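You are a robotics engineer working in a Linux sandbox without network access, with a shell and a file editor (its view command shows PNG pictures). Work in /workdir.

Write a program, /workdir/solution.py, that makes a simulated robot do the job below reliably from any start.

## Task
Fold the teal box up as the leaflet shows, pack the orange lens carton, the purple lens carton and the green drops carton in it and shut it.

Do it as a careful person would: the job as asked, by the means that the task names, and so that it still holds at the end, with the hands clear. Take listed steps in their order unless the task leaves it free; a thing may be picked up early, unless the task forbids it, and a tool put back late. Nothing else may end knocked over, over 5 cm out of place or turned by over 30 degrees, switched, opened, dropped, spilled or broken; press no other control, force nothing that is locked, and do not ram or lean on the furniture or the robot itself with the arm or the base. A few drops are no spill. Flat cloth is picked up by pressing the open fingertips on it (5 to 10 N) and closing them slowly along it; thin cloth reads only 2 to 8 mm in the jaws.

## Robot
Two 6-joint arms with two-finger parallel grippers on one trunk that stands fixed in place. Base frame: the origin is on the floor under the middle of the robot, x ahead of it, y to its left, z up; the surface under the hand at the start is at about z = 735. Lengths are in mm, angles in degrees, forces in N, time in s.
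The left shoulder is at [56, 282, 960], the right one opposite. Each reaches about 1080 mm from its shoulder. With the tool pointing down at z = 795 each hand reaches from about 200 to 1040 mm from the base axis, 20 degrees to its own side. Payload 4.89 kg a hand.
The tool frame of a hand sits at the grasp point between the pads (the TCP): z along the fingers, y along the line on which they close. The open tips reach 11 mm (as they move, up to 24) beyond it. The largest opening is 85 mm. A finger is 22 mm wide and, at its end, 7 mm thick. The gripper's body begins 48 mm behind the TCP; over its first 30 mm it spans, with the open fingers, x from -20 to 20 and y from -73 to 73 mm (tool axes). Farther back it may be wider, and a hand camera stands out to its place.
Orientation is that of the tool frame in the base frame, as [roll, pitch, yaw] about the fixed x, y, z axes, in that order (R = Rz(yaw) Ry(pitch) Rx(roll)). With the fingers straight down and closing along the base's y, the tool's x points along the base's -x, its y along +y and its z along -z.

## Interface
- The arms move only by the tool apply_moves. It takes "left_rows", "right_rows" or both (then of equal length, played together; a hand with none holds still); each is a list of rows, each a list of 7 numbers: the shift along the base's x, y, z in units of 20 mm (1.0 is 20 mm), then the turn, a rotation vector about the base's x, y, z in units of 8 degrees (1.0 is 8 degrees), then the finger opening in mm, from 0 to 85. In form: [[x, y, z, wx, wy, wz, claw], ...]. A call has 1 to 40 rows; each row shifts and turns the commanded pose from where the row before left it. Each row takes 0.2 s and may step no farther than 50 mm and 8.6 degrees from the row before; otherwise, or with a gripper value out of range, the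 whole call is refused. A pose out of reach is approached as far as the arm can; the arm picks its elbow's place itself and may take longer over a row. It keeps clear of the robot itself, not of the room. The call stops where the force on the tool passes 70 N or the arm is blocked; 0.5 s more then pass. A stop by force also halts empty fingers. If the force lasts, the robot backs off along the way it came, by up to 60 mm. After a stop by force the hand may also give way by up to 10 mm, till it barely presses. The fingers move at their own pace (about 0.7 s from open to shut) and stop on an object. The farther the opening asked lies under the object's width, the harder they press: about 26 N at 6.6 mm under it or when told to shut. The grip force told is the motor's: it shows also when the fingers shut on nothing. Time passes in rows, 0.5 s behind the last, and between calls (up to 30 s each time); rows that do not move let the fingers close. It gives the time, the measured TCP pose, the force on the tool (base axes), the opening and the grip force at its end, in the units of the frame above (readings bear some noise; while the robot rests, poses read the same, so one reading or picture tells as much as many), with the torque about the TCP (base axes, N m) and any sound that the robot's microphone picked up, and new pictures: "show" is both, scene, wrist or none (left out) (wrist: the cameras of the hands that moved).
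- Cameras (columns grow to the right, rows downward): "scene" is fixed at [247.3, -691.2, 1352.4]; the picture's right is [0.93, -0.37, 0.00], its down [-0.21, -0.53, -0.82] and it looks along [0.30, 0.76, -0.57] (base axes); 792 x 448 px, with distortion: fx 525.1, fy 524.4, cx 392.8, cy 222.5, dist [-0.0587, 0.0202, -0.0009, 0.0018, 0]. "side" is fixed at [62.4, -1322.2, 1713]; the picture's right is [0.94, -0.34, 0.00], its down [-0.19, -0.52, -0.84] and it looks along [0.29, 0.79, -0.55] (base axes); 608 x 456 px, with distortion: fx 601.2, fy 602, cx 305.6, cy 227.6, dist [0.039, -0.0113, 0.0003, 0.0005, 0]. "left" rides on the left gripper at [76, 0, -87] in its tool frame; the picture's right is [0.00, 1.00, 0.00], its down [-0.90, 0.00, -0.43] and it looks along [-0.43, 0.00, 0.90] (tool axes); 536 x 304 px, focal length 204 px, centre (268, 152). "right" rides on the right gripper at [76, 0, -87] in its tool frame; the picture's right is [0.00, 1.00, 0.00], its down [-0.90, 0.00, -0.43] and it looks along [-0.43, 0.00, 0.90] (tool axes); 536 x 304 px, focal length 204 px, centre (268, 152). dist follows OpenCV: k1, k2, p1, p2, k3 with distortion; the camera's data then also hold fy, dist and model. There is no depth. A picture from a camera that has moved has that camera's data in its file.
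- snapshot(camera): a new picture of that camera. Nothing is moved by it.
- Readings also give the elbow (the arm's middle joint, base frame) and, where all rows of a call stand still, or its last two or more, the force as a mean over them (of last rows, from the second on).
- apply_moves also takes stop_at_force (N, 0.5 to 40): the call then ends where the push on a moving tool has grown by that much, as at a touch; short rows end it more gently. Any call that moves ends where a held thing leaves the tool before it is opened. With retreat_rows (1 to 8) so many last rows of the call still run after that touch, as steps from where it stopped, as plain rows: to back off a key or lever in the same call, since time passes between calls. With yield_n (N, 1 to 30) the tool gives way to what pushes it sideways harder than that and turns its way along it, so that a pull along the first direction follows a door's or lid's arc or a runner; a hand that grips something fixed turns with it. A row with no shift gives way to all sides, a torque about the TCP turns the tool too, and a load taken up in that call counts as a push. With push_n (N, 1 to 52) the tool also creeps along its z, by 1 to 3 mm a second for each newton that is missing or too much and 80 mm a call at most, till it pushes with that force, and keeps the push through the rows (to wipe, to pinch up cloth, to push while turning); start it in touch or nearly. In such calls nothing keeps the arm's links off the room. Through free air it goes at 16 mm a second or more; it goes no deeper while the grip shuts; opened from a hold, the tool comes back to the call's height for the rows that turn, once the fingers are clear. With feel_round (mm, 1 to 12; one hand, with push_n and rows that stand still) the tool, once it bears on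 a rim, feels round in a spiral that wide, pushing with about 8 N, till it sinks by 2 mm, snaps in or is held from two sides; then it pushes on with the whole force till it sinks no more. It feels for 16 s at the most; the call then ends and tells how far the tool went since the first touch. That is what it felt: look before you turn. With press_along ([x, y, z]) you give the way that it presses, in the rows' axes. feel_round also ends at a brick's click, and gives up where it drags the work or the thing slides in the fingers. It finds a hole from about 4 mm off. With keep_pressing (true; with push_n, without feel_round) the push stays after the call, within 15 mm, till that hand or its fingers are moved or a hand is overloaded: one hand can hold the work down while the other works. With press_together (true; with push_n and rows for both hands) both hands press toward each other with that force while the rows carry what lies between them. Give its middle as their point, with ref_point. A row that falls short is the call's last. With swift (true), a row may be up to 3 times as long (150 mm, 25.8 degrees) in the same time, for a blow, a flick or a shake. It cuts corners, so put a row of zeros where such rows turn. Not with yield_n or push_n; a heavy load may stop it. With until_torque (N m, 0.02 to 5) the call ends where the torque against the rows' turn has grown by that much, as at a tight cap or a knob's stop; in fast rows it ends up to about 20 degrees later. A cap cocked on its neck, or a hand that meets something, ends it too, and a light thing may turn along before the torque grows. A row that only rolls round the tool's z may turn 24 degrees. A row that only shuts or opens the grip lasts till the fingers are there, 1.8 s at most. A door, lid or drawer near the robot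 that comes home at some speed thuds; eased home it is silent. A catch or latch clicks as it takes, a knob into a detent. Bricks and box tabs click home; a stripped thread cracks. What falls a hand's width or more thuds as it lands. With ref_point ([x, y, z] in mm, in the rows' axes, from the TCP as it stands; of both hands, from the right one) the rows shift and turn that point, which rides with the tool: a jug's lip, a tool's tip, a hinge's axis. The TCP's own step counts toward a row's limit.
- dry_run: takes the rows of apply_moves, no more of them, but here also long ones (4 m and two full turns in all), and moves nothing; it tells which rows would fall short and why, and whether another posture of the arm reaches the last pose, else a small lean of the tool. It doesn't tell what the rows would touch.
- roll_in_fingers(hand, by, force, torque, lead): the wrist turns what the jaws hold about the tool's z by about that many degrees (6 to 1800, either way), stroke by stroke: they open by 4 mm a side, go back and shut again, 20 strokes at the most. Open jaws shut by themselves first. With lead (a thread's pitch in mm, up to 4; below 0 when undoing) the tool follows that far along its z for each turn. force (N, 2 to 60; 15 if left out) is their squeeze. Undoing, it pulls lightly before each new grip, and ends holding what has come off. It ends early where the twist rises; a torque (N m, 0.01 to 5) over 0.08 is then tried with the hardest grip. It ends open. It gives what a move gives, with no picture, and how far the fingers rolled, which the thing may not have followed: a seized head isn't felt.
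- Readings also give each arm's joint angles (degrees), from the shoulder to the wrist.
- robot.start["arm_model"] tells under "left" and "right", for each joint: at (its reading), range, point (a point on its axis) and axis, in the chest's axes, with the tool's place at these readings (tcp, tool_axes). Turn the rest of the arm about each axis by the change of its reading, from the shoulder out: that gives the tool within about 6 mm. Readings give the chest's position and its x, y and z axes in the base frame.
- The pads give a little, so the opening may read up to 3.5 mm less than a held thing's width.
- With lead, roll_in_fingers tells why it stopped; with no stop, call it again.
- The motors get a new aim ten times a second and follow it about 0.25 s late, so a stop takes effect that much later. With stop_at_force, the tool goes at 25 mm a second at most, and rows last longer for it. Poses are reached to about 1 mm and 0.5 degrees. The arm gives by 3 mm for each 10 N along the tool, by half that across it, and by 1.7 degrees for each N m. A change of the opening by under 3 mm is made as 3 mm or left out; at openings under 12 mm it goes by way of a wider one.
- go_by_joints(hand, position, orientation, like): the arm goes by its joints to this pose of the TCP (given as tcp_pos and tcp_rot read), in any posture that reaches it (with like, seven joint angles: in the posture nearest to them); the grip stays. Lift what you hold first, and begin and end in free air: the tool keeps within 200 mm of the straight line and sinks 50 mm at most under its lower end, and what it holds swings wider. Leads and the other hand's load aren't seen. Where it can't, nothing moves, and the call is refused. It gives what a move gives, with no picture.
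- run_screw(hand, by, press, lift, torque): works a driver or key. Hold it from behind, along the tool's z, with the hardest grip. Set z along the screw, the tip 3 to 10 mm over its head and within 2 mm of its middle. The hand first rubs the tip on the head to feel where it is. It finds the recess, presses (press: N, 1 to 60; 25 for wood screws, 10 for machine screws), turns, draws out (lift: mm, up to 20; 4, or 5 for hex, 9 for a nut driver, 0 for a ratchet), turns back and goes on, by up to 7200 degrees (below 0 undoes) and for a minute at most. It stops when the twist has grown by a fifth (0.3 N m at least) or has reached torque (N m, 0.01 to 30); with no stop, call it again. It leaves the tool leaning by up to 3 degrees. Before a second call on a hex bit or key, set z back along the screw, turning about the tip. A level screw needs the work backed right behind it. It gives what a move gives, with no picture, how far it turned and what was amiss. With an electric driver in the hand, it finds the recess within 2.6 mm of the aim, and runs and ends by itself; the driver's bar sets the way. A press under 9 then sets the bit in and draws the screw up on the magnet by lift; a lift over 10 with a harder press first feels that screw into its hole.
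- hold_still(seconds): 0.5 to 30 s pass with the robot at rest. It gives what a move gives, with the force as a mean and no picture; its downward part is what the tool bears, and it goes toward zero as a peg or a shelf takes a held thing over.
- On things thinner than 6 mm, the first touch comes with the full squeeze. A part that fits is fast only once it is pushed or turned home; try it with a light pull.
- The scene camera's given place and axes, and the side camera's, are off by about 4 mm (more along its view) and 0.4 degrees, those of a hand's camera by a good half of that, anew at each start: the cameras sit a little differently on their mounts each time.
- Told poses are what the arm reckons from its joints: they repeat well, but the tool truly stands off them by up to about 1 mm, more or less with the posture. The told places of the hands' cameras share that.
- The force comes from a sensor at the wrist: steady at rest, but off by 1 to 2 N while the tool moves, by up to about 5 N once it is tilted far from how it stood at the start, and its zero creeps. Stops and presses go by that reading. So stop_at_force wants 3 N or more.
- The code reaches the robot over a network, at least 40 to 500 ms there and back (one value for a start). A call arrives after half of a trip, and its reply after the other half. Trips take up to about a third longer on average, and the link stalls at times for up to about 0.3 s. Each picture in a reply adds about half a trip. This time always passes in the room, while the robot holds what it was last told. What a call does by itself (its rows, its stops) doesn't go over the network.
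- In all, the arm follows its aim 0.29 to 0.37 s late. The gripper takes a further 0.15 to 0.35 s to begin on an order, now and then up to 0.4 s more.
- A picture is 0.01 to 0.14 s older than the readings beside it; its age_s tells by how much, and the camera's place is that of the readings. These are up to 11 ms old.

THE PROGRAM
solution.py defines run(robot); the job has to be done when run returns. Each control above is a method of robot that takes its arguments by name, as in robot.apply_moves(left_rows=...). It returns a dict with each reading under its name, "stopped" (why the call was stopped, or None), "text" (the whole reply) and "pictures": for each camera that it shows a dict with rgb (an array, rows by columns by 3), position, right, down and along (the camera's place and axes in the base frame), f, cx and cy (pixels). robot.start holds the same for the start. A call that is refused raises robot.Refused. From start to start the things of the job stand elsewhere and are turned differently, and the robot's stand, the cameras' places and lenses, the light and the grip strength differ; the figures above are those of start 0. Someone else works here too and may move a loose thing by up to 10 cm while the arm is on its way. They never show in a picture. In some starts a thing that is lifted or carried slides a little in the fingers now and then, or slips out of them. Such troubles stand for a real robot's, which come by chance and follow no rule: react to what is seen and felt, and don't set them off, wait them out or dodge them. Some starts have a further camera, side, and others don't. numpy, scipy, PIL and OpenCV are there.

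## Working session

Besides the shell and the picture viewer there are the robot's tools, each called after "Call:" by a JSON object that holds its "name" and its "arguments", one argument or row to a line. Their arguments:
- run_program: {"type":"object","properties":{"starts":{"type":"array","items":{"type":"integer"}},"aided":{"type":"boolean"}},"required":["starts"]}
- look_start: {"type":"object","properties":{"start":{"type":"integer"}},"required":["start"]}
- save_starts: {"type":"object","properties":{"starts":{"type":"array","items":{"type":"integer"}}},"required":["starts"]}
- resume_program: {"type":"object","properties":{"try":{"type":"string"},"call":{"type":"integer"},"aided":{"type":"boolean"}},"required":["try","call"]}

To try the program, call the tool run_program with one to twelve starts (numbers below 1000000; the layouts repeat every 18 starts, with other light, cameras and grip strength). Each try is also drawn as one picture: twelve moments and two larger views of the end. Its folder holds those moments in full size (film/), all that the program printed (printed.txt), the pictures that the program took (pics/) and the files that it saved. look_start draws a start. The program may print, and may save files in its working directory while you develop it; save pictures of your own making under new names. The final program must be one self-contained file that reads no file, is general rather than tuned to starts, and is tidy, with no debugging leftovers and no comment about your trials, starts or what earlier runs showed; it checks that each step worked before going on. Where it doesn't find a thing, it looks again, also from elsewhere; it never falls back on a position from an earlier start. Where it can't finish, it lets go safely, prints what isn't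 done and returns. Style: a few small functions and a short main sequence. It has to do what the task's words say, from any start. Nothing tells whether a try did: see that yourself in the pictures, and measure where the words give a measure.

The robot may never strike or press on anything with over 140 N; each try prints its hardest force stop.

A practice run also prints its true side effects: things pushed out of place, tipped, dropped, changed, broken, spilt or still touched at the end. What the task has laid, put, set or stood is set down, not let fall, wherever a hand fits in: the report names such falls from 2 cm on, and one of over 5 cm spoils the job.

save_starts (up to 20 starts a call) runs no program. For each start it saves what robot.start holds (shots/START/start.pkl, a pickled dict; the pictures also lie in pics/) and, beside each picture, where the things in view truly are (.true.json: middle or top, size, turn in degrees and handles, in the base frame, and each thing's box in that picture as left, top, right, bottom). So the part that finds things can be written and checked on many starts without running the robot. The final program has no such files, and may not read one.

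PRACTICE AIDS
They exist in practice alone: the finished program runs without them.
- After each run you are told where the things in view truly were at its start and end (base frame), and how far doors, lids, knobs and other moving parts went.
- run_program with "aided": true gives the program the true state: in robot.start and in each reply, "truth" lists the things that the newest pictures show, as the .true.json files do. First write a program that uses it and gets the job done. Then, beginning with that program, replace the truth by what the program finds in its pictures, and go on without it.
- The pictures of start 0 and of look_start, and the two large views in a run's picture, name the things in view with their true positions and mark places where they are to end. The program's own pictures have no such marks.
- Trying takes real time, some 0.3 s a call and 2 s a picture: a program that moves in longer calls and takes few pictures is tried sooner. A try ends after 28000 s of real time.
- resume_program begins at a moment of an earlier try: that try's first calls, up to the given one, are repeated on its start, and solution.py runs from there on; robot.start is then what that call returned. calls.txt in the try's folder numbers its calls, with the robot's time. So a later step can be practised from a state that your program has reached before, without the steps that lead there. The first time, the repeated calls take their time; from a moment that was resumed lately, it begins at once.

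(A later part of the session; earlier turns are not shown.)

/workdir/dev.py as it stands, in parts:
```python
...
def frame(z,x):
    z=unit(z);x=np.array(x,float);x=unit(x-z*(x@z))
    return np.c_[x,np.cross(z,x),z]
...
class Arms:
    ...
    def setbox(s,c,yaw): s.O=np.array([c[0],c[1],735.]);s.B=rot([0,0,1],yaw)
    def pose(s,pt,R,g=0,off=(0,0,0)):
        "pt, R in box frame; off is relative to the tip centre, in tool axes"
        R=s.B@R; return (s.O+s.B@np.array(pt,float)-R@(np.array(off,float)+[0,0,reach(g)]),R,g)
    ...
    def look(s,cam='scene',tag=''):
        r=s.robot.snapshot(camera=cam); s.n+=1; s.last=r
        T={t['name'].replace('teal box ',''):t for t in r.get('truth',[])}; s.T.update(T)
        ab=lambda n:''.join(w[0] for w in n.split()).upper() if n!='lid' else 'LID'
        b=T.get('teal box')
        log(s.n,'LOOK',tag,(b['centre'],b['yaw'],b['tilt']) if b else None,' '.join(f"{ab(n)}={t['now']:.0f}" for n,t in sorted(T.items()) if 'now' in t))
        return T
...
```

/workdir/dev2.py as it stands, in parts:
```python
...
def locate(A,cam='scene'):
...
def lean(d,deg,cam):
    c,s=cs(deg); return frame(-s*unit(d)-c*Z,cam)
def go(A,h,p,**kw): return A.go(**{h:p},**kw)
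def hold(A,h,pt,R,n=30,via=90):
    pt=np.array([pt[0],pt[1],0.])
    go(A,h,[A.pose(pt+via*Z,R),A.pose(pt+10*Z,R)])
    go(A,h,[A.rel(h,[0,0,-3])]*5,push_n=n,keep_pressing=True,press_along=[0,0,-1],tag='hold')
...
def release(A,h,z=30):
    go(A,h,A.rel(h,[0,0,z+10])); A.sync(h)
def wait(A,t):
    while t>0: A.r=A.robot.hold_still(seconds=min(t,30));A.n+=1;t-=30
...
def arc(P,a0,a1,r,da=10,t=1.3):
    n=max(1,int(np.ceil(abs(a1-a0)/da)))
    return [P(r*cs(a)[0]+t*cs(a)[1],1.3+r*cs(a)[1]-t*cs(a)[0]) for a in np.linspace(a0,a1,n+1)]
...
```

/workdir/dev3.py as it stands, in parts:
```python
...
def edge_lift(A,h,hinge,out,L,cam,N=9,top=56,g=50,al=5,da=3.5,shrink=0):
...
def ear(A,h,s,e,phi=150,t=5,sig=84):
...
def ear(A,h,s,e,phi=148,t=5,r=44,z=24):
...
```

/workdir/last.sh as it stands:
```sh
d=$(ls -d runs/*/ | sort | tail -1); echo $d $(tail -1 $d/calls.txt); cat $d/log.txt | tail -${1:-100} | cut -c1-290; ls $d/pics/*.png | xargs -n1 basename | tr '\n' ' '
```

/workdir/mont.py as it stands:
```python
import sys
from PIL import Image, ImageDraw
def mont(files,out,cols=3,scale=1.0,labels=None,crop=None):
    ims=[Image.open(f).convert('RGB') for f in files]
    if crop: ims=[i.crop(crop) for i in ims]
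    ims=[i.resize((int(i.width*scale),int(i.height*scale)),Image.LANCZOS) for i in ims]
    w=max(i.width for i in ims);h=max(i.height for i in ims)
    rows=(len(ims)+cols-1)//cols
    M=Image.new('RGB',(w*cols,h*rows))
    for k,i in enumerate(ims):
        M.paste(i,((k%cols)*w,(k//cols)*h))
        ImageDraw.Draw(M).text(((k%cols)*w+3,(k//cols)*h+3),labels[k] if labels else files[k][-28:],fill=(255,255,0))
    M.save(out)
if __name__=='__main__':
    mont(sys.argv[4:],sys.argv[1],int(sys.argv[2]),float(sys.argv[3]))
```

Call:
{"name": "resume_program", "arguments": {
  "try": "026_start2",
  "call": 89,
  "aided": true
}}

```text
start 2: the program ran to its end; ended at 221 s after 9 calls; force stops 0; side effects: parcel is still touched; picture: runs/027_start2/film.png
truly, at the start (base frame, mm): teal box middle [452.0, 145.0, 736.0], turned 1.0 degrees; orange lens carton middle [559.0, -322.0, 744.0], turned 42.0 degrees; teal box inside top [452.0, 146.0, 738.0], turned 1.0 degrees; purple lens carton middle [389.0, -286.0, 744.0], turned -69.0 degrees; green drops carton middle [567.0, -116.0, 744.0], turned -111.0 degrees; teal box right side middle [556.0, 146.0, 736.0], turned to -0.0 degrees (shut 90.0, open 0.0); teal box right back ear middle [554.0, 253.0, 736.0], turned to 0.0 degrees (shut 90.0, open 0.0); teal box back wall middle [451.0, 253.0, 736.0], turned to -0.0 degrees (shut 90.0, open 0.0); teal box right front ear middle [557.0, 38.0, 736.0], turned to -0.0 degrees (shut 90.0, open 0.0); teal box right lid wing middle [543.0, 360.0, 736.0], turned to 0.0 degrees (shut 90.0, open 0.0); box leaflet middle [813.0, 43.0, 868.0], turned -85.0 degrees; teal box front wall middle [454.0, 36.0, 736.0], turned to -0.0 degrees (shut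 90.0, open 0.0); teal box lid middle [450.0, 356.0, 736.0], turned to 0.0 degrees (shut 90.0, open 0.0); teal box wall top middle [454.0, 6.0, 736.0], turned to -0.0 degrees (shut 90.0, open 0.0); teal box left side middle [349.0, 144.0, 736.0], turned to -0.0 degrees (shut 90.0, open 0.0); teal box left back ear middle [348.0, 251.0, 736.0], turned to 0.0 degrees (shut 90.0, open 0.0)
truly, at the end (base frame, mm): teal box middle [473.0, 71.0, 736.0], turned 1.0 degrees; orange lens carton middle [559.0, -322.0, 744.0], turned 42.0 degrees; teal box inside top [473.0, 72.0, 738.0], turned 1.0 degrees; purple lens carton middle [381.0, -430.0, 744.0], turned -90.0 degrees; green drops carton middle [471.0, -431.0, 744.0], turned -90.0 degrees; teal box back wall middle [471.0, 179.0, 737.0], turned to 0.5 degrees (shut 90.0, open 0.0); teal box wall top middle [475.0, -8.0, 790.0], turned to 76.5 degrees (shut 90.0, open 0.0); teal box inner wall middle [475.0, -4.0, 765.0], turned to 102.5 degrees (shut 90.0, open 0.0); teal box front wall middle [475.0, -11.0, 763.0], turned to 89.6 degrees (shut 90.0, open 0.0); teal box right back ear middle [549.0, 180.0, 763.0], turned to -0.8 degrees (shut 90.0, open 0.0); teal box left back ear middle [389.0, 176.0, 763.0], turned to -10.0 degrees (shut 90.0, open 0.0); teal box left front ear middle [427.0, -9.0, 764.0], turned to 89.6 degrees (shut 90.0, open 0.0); teal box right front ear middle [523.0, -7.0, 764.0], turned to 89.6 degrees (shut 90.0, open 0.0); teal box left side middle [396.0, 69.0, 763.0], turned to 88.8 degrees (shut 90.0, open 0.0); teal box right side middle [551.0, 72.0, 763.0], turned to 88.6 degrees (shut 90.0, open 0.0); teal box lid middle [469.0, 282.0, 737.0], turned to -0.5 degrees (shut 90.0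, open 0.0)
truly, parts that move: teal box right side turns from 90 (shut) to 0 (open) degrees: -0 at the start, -0 to 141.8 on the way, 88.6 at the end; teal box right back ear turns from 90 (shut) to 0 (open) degrees: 0 at the start, -14.9 to 0.1 on the way, -0.8 at the end; teal box back wall turns from 90 (shut) to 0 (open) degrees: -0 at the start, -0.1 to 0.5 on the way, 0.5 at the end; teal box right front ear turns from 90 (shut) to 0 (open) degrees: -0 at the start, -14.9 to 145.9 on the way, 89.6 at the end; teal box right lid wing turns from 90 (shut) to 0 (open) degrees: 0 at the start, 0 to 0.3 on the way, 0.2 at the end; teal box front wall turns from 90 (shut) to 0 (open) degrees: -0 at the start, -0 to 90.8 on the way, 89.6 at the end; teal box lid turns from 90 (shut) to 0 (open) degrees: 0 at the start, -0.5 to 0.4 on the way, -0.5 at the end; teal box wall top turns from 90 (shut) to 0 (open) degrees: -0 at the start, -0 to 96.8 on the way, 76.5 at the end
```

```bash
cd /workdir && sh last.sh | grep -v '^left_\|^right_\|^chest' | sed 's/ l \[[^|]*| / /'
```

```text
runs/027_start2/ 98 221.3 s snapshot
1  r [  0.2 -70.3   4.4] F[-1.1  2.3  1.9] g28.4 e1.2 
     ([473.0, 71.0, 736.0], 1.0, 0) FW=89 IW=63 LBE=-10 LFE=90 LS=90 RBE=-1 RFE=90 RS=90 WT=97
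2  r [  0.1 -70.    4.8] F[ 1.2  3.4 -0.6] g28.4 e2.4 
     ([473.0, 71.0, 736.0], 1.0, 0) FW=89 IW=63 LBE=-10 LFE=90 LS=90 RBE=-1 RFE=90 RS=90 WT=96
3  r [ -0.  -71.6   5.5] F[ 0.8  7.3 -0.1] g23.6 e2.1 
     ([473.0, 71.0, 736.0], 1.0, 0) FW=89 IW=76 LBE=-10 LFE=90 LS=90 RBE=-1 RFE=90 RS=90 WT=87
4  r [  0.  -74.5   5.8] F[0.1 7.4 0.1] g18.0 e1.7 
     ([473.0, 71.0, 736.0], 1.0, 0) FW=89 IW=94 LBE=-10 LFE=90 LS=89 RBE=-1 RFE=90 RS=89 WT=76
5  r [  0.2 -76.3   6.2] F[0.1 6.1 0.3] g14.8 e1.4 
     ([473.0, 71.0, 736.0], 1.0, 0) FW=89 IW=102 LBE=-10 LFE=90 LS=89 RBE=-1 RFE=90 RS=89 WT=71
6 pinch r [  0.1 -79.1   6.3] F[0.2 4.7 0.2] g9.2 e1.5 
     ([473.0, 71.0, 736.0], 1.0, 0) FW=90 IW=109 LBE=-10 LFE=90 LS=89 RBE=-1 RFE=90 RS=89 WT=71
t: 218.2
right joints allow a turn about the tool's z of: [140.0, -200.0]
7  r [ -0.  -79.9  87.4] F[ 0.4  0.6 -0.1] g24.5 e1.3 
8 LOOK  ([473.0, 71.0, 736.0], 1.0, 0) BW=0 FW=90 IW=103 LBE=-10 LFE=90 LS=89 LID=-0 RBE=-1 RFE=90 RS=89 WT=76
9 LOOK  ([473.0, 71.0, 736.0], 1.0, 0) BW=0 FW=90 IW=103 LBE=-10 LFE=90 LS=89 LID=-0 RBE=-1 RFE=90 RS=89 WT=76
118_scene.png 119_scene.png 120_scene.png 121_scene.png 122_scene.png 123_scene.png 124_right.png 124_scene.png 126_scene.png 127_side.png 
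```

```bash
cd /workdir && cat > solution.py <<'E'
import sys; sys.path.insert(0,'/workdir')
from dev3 import *
def run(robot):
    A=Arms(robot); A.setbox([473,71],1.2)
    h='right'
    R=lean(V,0,V)
    release(A,'left',100)
    A.go(left=A.pose([0,260,150],lean(V,20,-U)))
    R=frame(-Z-0.1*V,V)
    go(A,h,[A.pose([0,-80,110],R,85)])
    go(A,h,[A.pose([40,-70,62],R,85)],show='both')
    go(A,h,[A.pose([0,-78.7,75],R,0)]*3+[A.pose([0,-78.7,62],R,0)])
    for n in (5,12,25):
        go(A,h,[A.rel(h,[0,0,0])]*12,push_n=n,press_along=[0,0,-1],show='scene');A.ang()
    release(A,h,30)
    go(A,h,[A.pose([40,-70,72],R,85)]*3,show='both');A.ang()
E
```

```text
(no output)
```

Call:
{"name": "resume_program", "arguments": {
  "try": "027_start2",
  "call": 98,
  "aided": true
}}

```text
start 2: the program ran to its end; ended at 243 s after 10 calls; force stops 0; side effects: none; picture: runs/028_start2/film.png
truly, at the start (base frame, mm): teal box middle [452.0, 145.0, 736.0], turned 1.0 degrees; orange lens carton middle [559.0, -322.0, 744.0], turned 42.0 degrees; teal box inside top [452.0, 146.0, 738.0], turned 1.0 degrees; purple lens carton middle [389.0, -286.0, 744.0], turned -69.0 degrees; green drops carton middle [567.0, -116.0, 744.0], turned -111.0 degrees; teal box right side middle [556.0, 146.0, 736.0], turned to -0.0 degrees (shut 90.0, open 0.0); teal box right back ear middle [554.0, 253.0, 736.0], turned to 0.0 degrees (shut 90.0, open 0.0); teal box back wall middle [451.0, 253.0, 736.0], turned to -0.0 degrees (shut 90.0, open 0.0); teal box right front ear middle [557.0, 38.0, 736.0], turned to -0.0 degrees (shut 90.0, open 0.0); teal box right lid wing middle [543.0, 360.0, 736.0], turned to 0.0 degrees (shut 90.0, open 0.0);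 box leaflet middle [813.0, 43.0, 868.0], turned -85.0 degrees; teal box front wall middle [454.0, 36.0, 736.0], turned to -0.0 degrees (shut 90.0, open 0.0); teal box lid middle [450.0, 356.0, 736.0], turned to 0.0 degrees (shut 90.0, open 0.0); teal box wall top middle [454.0, 6.0, 736.0], turned to -0.0 degrees (shut 90.0, open 0.0); teal box left side middle [349.0, 144.0, 736.0], turned to -0.0 degrees (shut 90.0, open 0.0); teal box left back ear middle [348.0, 251.0, 736.0], turned to 0.0 degrees (shut 90.0, open 0.0)
truly, at the end (base frame, mm): teal box middle [473.0, 71.0, 736.0], turned 1.0 degrees; orange lens carton middle [559.0, -322.0, 744.0], turned 42.0 degrees; teal box inside top [473.0, 73.0, 738.0], turned 1.0 degrees; purple lens carton middle [381.0, -430.0, 744.0], turned -90.0 degrees; green drops carton middle [471.0, -431.0, 744.0], turned -90.0 degrees; teal box wall top middle [475.0, -7.0, 789.0], turned to 91.3 degrees (shut 90.0, open 0.0); teal box right front ear middle [522.0, -6.0, 763.0], turned to 89.6 degrees (shut 90.0, open 0.0); teal box inner wall middle [475.0, -4.0, 763.0], turned to 87.9 degrees (shut 90.0, open 0.0); teal box front wall middle [475.0, -11.0, 763.0], turned to 89.5 degrees (shut 90.0, open 0.0); teal box right side middle [550.0, 73.0, 763.0], turned to 89.4 degrees (shut 90.0, open 0.0); teal box left front ear middle [428.0, -8.0, 763.0], turned to 89.6 degrees (shut 90.0, open 0.0); teal box left side middle [397.0, 69.0, 763.0], turned to 89.4 degrees (shut 90.0, open 0.0); teal box lid flap middle [467.0, 381.0, 737.0], turned to 0.2 degrees (shut 90.0, open 0.0); teal box lid middle [469.0, 282.0, 737.0], turned to -0.1 degrees (shut 90.0, open 0.0); teal box right back ear middle [548.0, 180.0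, 763.0], turned to -0.7 degrees (shut 90.0, open 0.0); teal box back wall middle [471.0, 179.0, 737.0], turned to 0.1 degrees (shut 90.0, open 0.0)
truly, parts that move: teal box right side turns from 90 (shut) to 0 (open) degrees: -0 at the start, -0 to 90 on the way, 89.4 at the end; teal box right back ear turns from 90 (shut) to 0 (open) degrees: 0 at the start, -0.8 to 0 on the way, -0.7 at the end; teal box back wall turns from 90 (shut) to 0 (open) degrees: -0 at the start, -0 to 0.5 on the way, 0.1 at the end; teal box right front ear turns from 90 (shut) to 0 (open) degrees: -0 at the start, -0 to 90.8 on the way, 89.6 at the end; teal box right lid wing turns from 90 (shut) to 0 (open) degrees: 0 at the start, 0 to 0.2 on the way, 0.2 at the end; teal box front wall turns from 90 (shut) to 0 (open) degrees: -0 at the start, -0 to 90.5 on the way, 89.5 at the end; teal box lid turns from 90 (shut) to 0 (open) degrees: 0 at the start, -0.5 to 0 on the way, -0.1 at the end; teal box wall top turns from 90 (shut) to 0 (open) degrees: -0 at the start, -0 to 96.8 on the way, 91.3 at the end
```

```bash
cd /workdir && sh last.sh | grep -v '^left_\|^right_\|^chest' | sed 's/ l \[[^|]*| / /'; python3 mont.py v/a.png 2 1.4 runs/028*/pics/*_right.png
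```

```text
runs/028_start2/ 108 243.0 s apply_moves
1  r [  0.2 -79.4  86.8] F[0.2 0.6 0. ] g24.5 e0.7 
2  r [  0.6 -79.8  86.5] F[ 0.5  0.6 -0.2] g24.5 e1.1 
3  r [  0.8 -79.8 109.2] F[ 0.2 -0.5  0. ] g85.2 e1.2 
4  r [ 40.2 -69.9  62.3] F[ 0.6 -0.3  0.5] g85.2 e0.3 
5  r [ -0.2 -79.4  61.9] F[ 0.9 -0.5  0.4] g0.0 e0.6 
6  r [  0.  -78.5  56.9] F[-0.6 -1.4  5.6] g0.0 e5.1  heard: click, click
     ([473.0, 71.0, 736.0], 1.0, 0) FW=90 IW=98 LFE=90 LS=89 RFE=90 RS=89 WT=81
7  r [ -0.1 -77.8  56.7] F[-2.1 -1.  11.9] g0.0 e5.4 
     ([473.0, 71.0, 736.0], 1.0, 0) FW=90 IW=98 LFE=91 LS=89 RFE=91 RS=89 WT=81
8  r [ -0.  -77.5  55.5] F[-5.9 -0.7 24.9] g0.0 e6.6 
     ([473.0, 71.0, 736.0], 1.0, 0) FW=90 IW=88 LFE=90 LS=89 RFE=90 RS=89 WT=91
9  r [ -0.5 -79.1  84.9] F[ 0.2 -0.5 -0.3] g0.0 e17.1 
10  r [ 40.3 -69.9  71.9] F[0.1 0.2 0.4] g85.2 e0.4 
     ([473.0, 71.0, 736.0], 1.0, 0) FW=90 IW=88 LFE=90 LS=89 RFE=90 RS=89 WT=91
130_side.png 134_right.png 134_scene.png 136_scene.png 137_scene.png 138_scene.png 140_right.png 140_scene.png 
```

View /workdir/v/a.png

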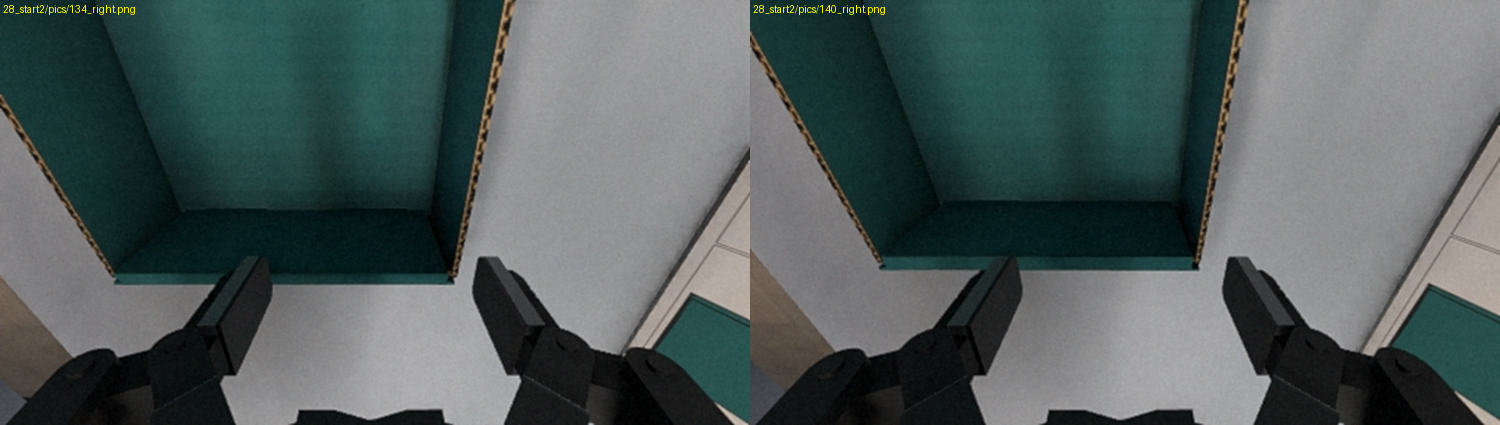

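```bash
cd /workdir && cat >> dev3.py <<'E'
def overfold(A,h,hinge,out,L,away,top,t=6,r=None):
    "lift a flat flap and press it over; the hand leans toward `away` for the second half"
    out=np.array(out,float); cam=V if abs(out[0])>.5 else -U
    if abs(out[0])>.5: cam=away
    P,R=edge_lift(A,h,hinge,out,L,cam,top=84,N=10,shrink=1.5)
    r=r or L-11
    if abs(out[0])>.5: Q=rot(np.cross(Z,away),20)@lean(out,0,cam); x,d=-11,-11*away
    else: Q=lean(out,15,cam); x,d=0,0*U
    c=lambda r,z:P(r,z,50,R)
    q=lambda r,z:P(r,z,14,Q,x,d)
    go(A,h,[c(-1,r+3),c(-6,r+.5)],step=4,tag='past')
    go(A,h,[q(-6,r+.5)]*4+arc(q,105,top,r,da=5),step=8,tag='over')
    wait(A,t);A.look()
    go(A,h,arc(q,top,110,r+2)+[q(12,r+10),q(12,110)],step=20)
E
cat > solution.py <<'E'
import sys; sys.path.insert(0,'/workdir')
from dev3 import *
def run(robot):
    A=Arms(robot); A.setbox([473,71],1.1)
    R=lean(-V,30,-U)
    go(A,'right',[A.pose([0,-78.7,110],R,0)]*2+[A.pose([0,-78.7,64],R,0)])
    go(A,'right',[A.rel('right',[0,0,-2])]*8,push_n=25,keep_pressing=True,press_along=[0,0,-1],tag='hold')
    ear(A,'left',1,1,152,5)
    ear(A,'left',-1,1,152,5)
    go(A,'left',A.pose([0,340,130],lean(V,0,V),50))
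    release(A,'right',70)
    locate(A)
    RF=lean(-V,40,-U)
    for s,top in ((1,165),(-1,170)):
        hold(A,'right',(-30*s,215),RF,40,via=120)
        overfold(A,'left',(72.3*s,230),s*U,44.2,V,top)
        go(A,'left',A.pose([0,360,130],lean(V,0,V),50))
        release(A,'right',70)
    hold(A,'right',(0,180),RF,40)
    overfold(A,'left',(0,288),V,44,V,180)
    release(A,'right',120)
    A.look();A.look('side')
E
```

```text
(no output)
```

Call:
{"name": "resume_program", "arguments": {
  "try": "028_start2",
  "call": 108,
  "aided": true
}}

```text
start 2: the program ran to its end; ended at 406 s after 67 calls; force stops 0; side effects: none; picture: runs/029_start2/film.png
truly, at the start (base frame, mm): teal box middle [452.0, 145.0, 736.0], turned 1.0 degrees; orange lens carton middle [559.0, -322.0, 744.0], turned 42.0 degrees; teal box inside top [452.0, 146.0, 738.0], turned 1.0 degrees; purple lens carton middle [389.0, -286.0, 744.0], turned -69.0 degrees; green drops carton middle [567.0, -116.0, 744.0], turned -111.0 degrees; teal box right side middle [556.0, 146.0, 736.0], turned to -0.0 degrees (shut 90.0, open 0.0); teal box right back ear middle [554.0, 253.0, 736.0], turned to 0.0 degrees (shut 90.0, open 0.0); teal box back wall middle [451.0, 253.0, 736.0], turned to -0.0 degrees (shut 90.0, open 0.0); teal box right front ear middle [557.0, 38.0, 736.0], turned to -0.0 degrees (shut 90.0, open 0.0); teal box right lid wing middle [543.0, 360.0, 736.0], turned to 0.0 degrees (shut 90.0, open 0.0); box leaflet middle [813.0, 43.0, 868.0], turned -85.0 degrees; teal box front wall middle [454.0, 36.0, 736.0], turned to -0.0 degrees (shut 90.0, open 0.0); teal box lid middle [450.0, 356.0, 736.0], turned to 0.0 degrees (shut 90.0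, open 0.0); teal box wall top middle [454.0, 6.0, 736.0], turned to -0.0 degrees (shut 90.0, open 0.0); teal box left side middle [349.0, 144.0, 736.0], turned to -0.0 degrees (shut 90.0, open 0.0); teal box left back ear middle [348.0, 251.0, 736.0], turned to 0.0 degrees (shut 90.0, open 0.0)
truly, at the end (base frame, mm): teal box middle [477.0, 74.0, 737.0], turned 2.0 degrees; orange lens carton middle [559.0, -322.0, 744.0], turned 42.0 degrees; teal box inside top [477.0, 76.0, 738.0], turned 2.0 degrees; purple lens carton middle [381.0, -430.0, 744.0], turned -90.0 degrees; green drops carton middle [471.0, -431.0, 744.0], turned -90.0 degrees; teal box lid flap middle [469.0, 358.0, 758.0], turned to 100.4 degrees (shut 90.0, open 0.0); teal box lid middle [471.0, 285.0, 736.0], turned to 0.1 degrees (shut 90.0, open 0.0); teal box left lid wing middle [397.0, 287.0, 757.0], turned to 86.7 degrees (shut 90.0, open 0.0); teal box left back ear middle [427.0, 151.0, 763.0], turned to 89.0 degrees (shut 90.0, open 0.0); teal box right lid wing middle [542.0, 291.0, 757.0], turned to 91.6 degrees (shut 90.0, open 0.0); teal box back wall middle [474.0, 182.0, 737.0], turned to -0.1 degrees (shut 90.0, open 0.0); teal box right back ear middle [522.0, 154.0, 763.0], turned to 88.5 degrees (shut 90.0, open 0.0); teal box left side middle [400.0, 72.0, 763.0], turned to 89.3 degrees (shut 90.0, open 0.0); teal box right side middle [553.0, 76.0, 763.0], turned to 89.9 degrees (shut 90.0, open 0.0); teal box wall top middle [479.0, -4.0, 789.0], turned to 91.2 degrees (shut 90.0, open 0.0); teal box inner wall middle [479.0, -1.0, 763.0], turned to 88.1 degrees (shut 90.0, open 0.0)
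truly, parts that move: teal box right side turns from 90 (shut) to 0 (open) degrees: -0 at the start, -0 to 90.1 on the way, 89.9 at the end; teal box right back ear turns from 90 (shut) to 0 (open) degrees: 0 at the start, -0.8 to 151.5 on the way, 88.5 at the end; teal box back wall turns from 90 (shut) to 0 (open) degrees: -0 at the start, -1 to 0.5 on the way, -0.1 at the end; teal box right front ear turns from 90 (shut) to 0 (open) degrees: -0 at the start, -0 to 90.8 on the way, 89.6 at the end; teal box right lid wing turns from 90 (shut) to 0 (open) degrees: 0 at the start, 0 to 91.6 on the way, 91.6 at the end; teal box front wall turns from 90 (shut) to 0 (open) degrees: -0 at the start, -0 to 90.5 on the way, 89.5 at the end; teal box lid turns from 90 (shut) to 0 (open) degrees: 0 at the start, -0.5 to 0.2 on the way, 0.1 at the end; teal box wall top turns from 90 (shut) to 0 (open) degrees: -0 at the start, -0 to 91.3 on the way, 91.2 at the end
```

```bash
cd /workdir && sh last.sh | grep -v '^[0-9]*  l.*[0-9] $' | sed 's/| r \[[^|]* e[0-9.]* / /'
```

```text
runs/029_start2/ 175 405.4 s snapshot
2 hold l [ -1.  259.8 150.2] F[ 0.7  0.2 -0.3] g0.0 e0.5  
3 ear l [ 80.4 123.3  24.4] F[-0.5  0.3  0.7] g36.0 e0.4  
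4 grip l [ 76.5 123.9  23.8] F[ 3.   1.  -0.2] g3.2 e0.6  
5 swing l [55.2 40.7 23.9] F[-1.4 -1.8  0.2] g2.7 e0.7  
9 ear l [-81.4 124.   23.9] F[ 0.6 -0.   0.3] g36.0 e1.2  
10 grip l [-77.1 123.9  24.1] F[-2.1  1.9  0.3] g2.7 e0.9  
11 swing l [-55.3  39.8  23.8] F[ 1.3 -5.4 -0.2] g3.2 e0.8  
17 LOOK  ([474.0, 73.0, 737.0], 2.0, 0) FW=90 IW=88 LBE=89 LFE=90 LS=89 LID=0 LF=0 RBE=89 RFE=90 RS=90 WT=91
box [473.6  73.5] 1.8
19 hold l [  2.8 338.  130.7] F[ 0.3  0.4 -1.1] g50.0 e1.1  
21  l [ 99.  230.6   2.3] F[-0.6 -0.9  1.7] g50.0 e0.0  STOP stopped in row 7 (left hand): the force on the tool changed by as much as was asked; the commanded pose now lies on the row's line, as far along as the tool got
23 lift z0.1 r41.2 f10.2 l [ 52.7 230.2  44.6] F[0.  0.7 0.2] g50.0 e0.9  
RETRY
25  l [100.3 230.2   2.4] F[ 0.5 -0.3  1.1] g50.0 e0.0  STOP stopped in row 6 (left hand): the force on the tool changed by as much as was asked; the commanded pose now lies on the row's line, as far along as the tool got
29 lift z0.2 r36.1 f8.6 l [ 51.7 230.3  39.5] F[ 4.   0.9 -1.5] g50.3 e0.6  
30 past l [ 41.8 230.4  37.4] F[4.  1.6 3.2] g50.3 e1.6  
31 over l [ 35.1 230.1  10.7] F[ 1.1 -1.2  2.6] g13.6 e0.0  STOP stopped in row 19 (left hand): the held thing left the tool; the commanded pose is now the measured one
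32 over again l [ 34.8 230.1  10.2] F[3.  0.8 6.6] g13.9 e3.2  
34 LOOK  ([474.0, 74.0, 737.0], 2.0, 0) BW=-0 FW=90 IW=88 LBE=89 LFE=90 LLW=0 LS=89 LID=0 LF=0 RS=90 WT=91
39 hold l [ -0.  359.7 129.9] F[ 0.   1.1 -0.1] g50.3 e0.3  
41  l [-99.7 230.5   2.9] F[-0.9  1.2 -0.5] g50.3 e0.0  STOP stopped in row 7 (left hand): the force on the tool changed by as much as was asked; the commanded pose now lies on the row's line, as far along as the tool got
45 lift z0.8 r37.8 f8.5 l [-52.7 229.9  44.7] F[-5.7  3.8  9.6] g52.0 e2.5  
46 past l [-42.1 229.4  36.1] F[-4.4  0.4  3.4] g51.2 e0.9  
47 over l [-33.6 228.8   9. ] F[-4.8 -1.6 17.2] g18.0 e4.4  
49 LOOK  ([476.0, 74.0, 737.0], 2.0, 0) BW=-0 IW=88 LBE=89 LLW=172 LS=89 LID=0 LF=0 RBE=88 RFE=90 RS=90 WT=91
50  l [-36.6 229.5  25.2] F[ 2.2 -0.5  1.4] g13.6 e0.0  STOP stopped in row 5 (left hand): the held thing left the tool; the commanded pose is now the measured one
51  again l [-78.2 229.2 104.9] F[ 0.2  1.4 -0.7] g13.6 e1.5  
55 hold l [ -0.5 359.7 129.7] F[-0.2  0.7  0. ] g50.3 e0.6  
57  l [ -0.7 315.1   2.5] F[1.6 0.3 2.2] g50.8 e0.0  STOP stopped in row 7 (left hand): the force on the tool changed by as much as was asked; the commanded pose now lies on the row's line, as far along as the tool got
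59 lift z0.2 r41.0 f10.2 l [  0.2 267.6  45.9] F[-0.7  2.9  3.7] g51.2 e1.1  
60 past l [  0.3 257.2  36.4] F[-0.5  3.2  2.2] g51.2 e0.6  
61 over l [  1.  249.    8.7] F[-0.8  3.5 10.7] g14.5 e4.5  
63 LOOK  ([477.0, 74.0, 737.0], 2.0, 0) BW=-0 FW=90 IW=88 LBE=89 LFE=90 LLW=87 LS=89 LID=0 LF=172 RS=90 WT=91
66 LOOK  ([477.0, 74.0, 737.0], 2.0, 0) BW=-0 IW=88 LBE=89 LLW=87 LS=89 LID=0 LF=100 RBE=88 RLW=92 RS=90 WT=91
67 LOOK  ([477.0, 74.0, 737.0], 2.0, 0) BW=-0 IW=88 LBE=89 LLW=87 LS=89 LID=0 LF=100 RBE=88 RLW=92 RS=90 WT=91
143_right.png 143_scene.png 163_scene.png 182_scene.png 198_scene.png 213_scene.png 216_scene.png 217_side.png 
```

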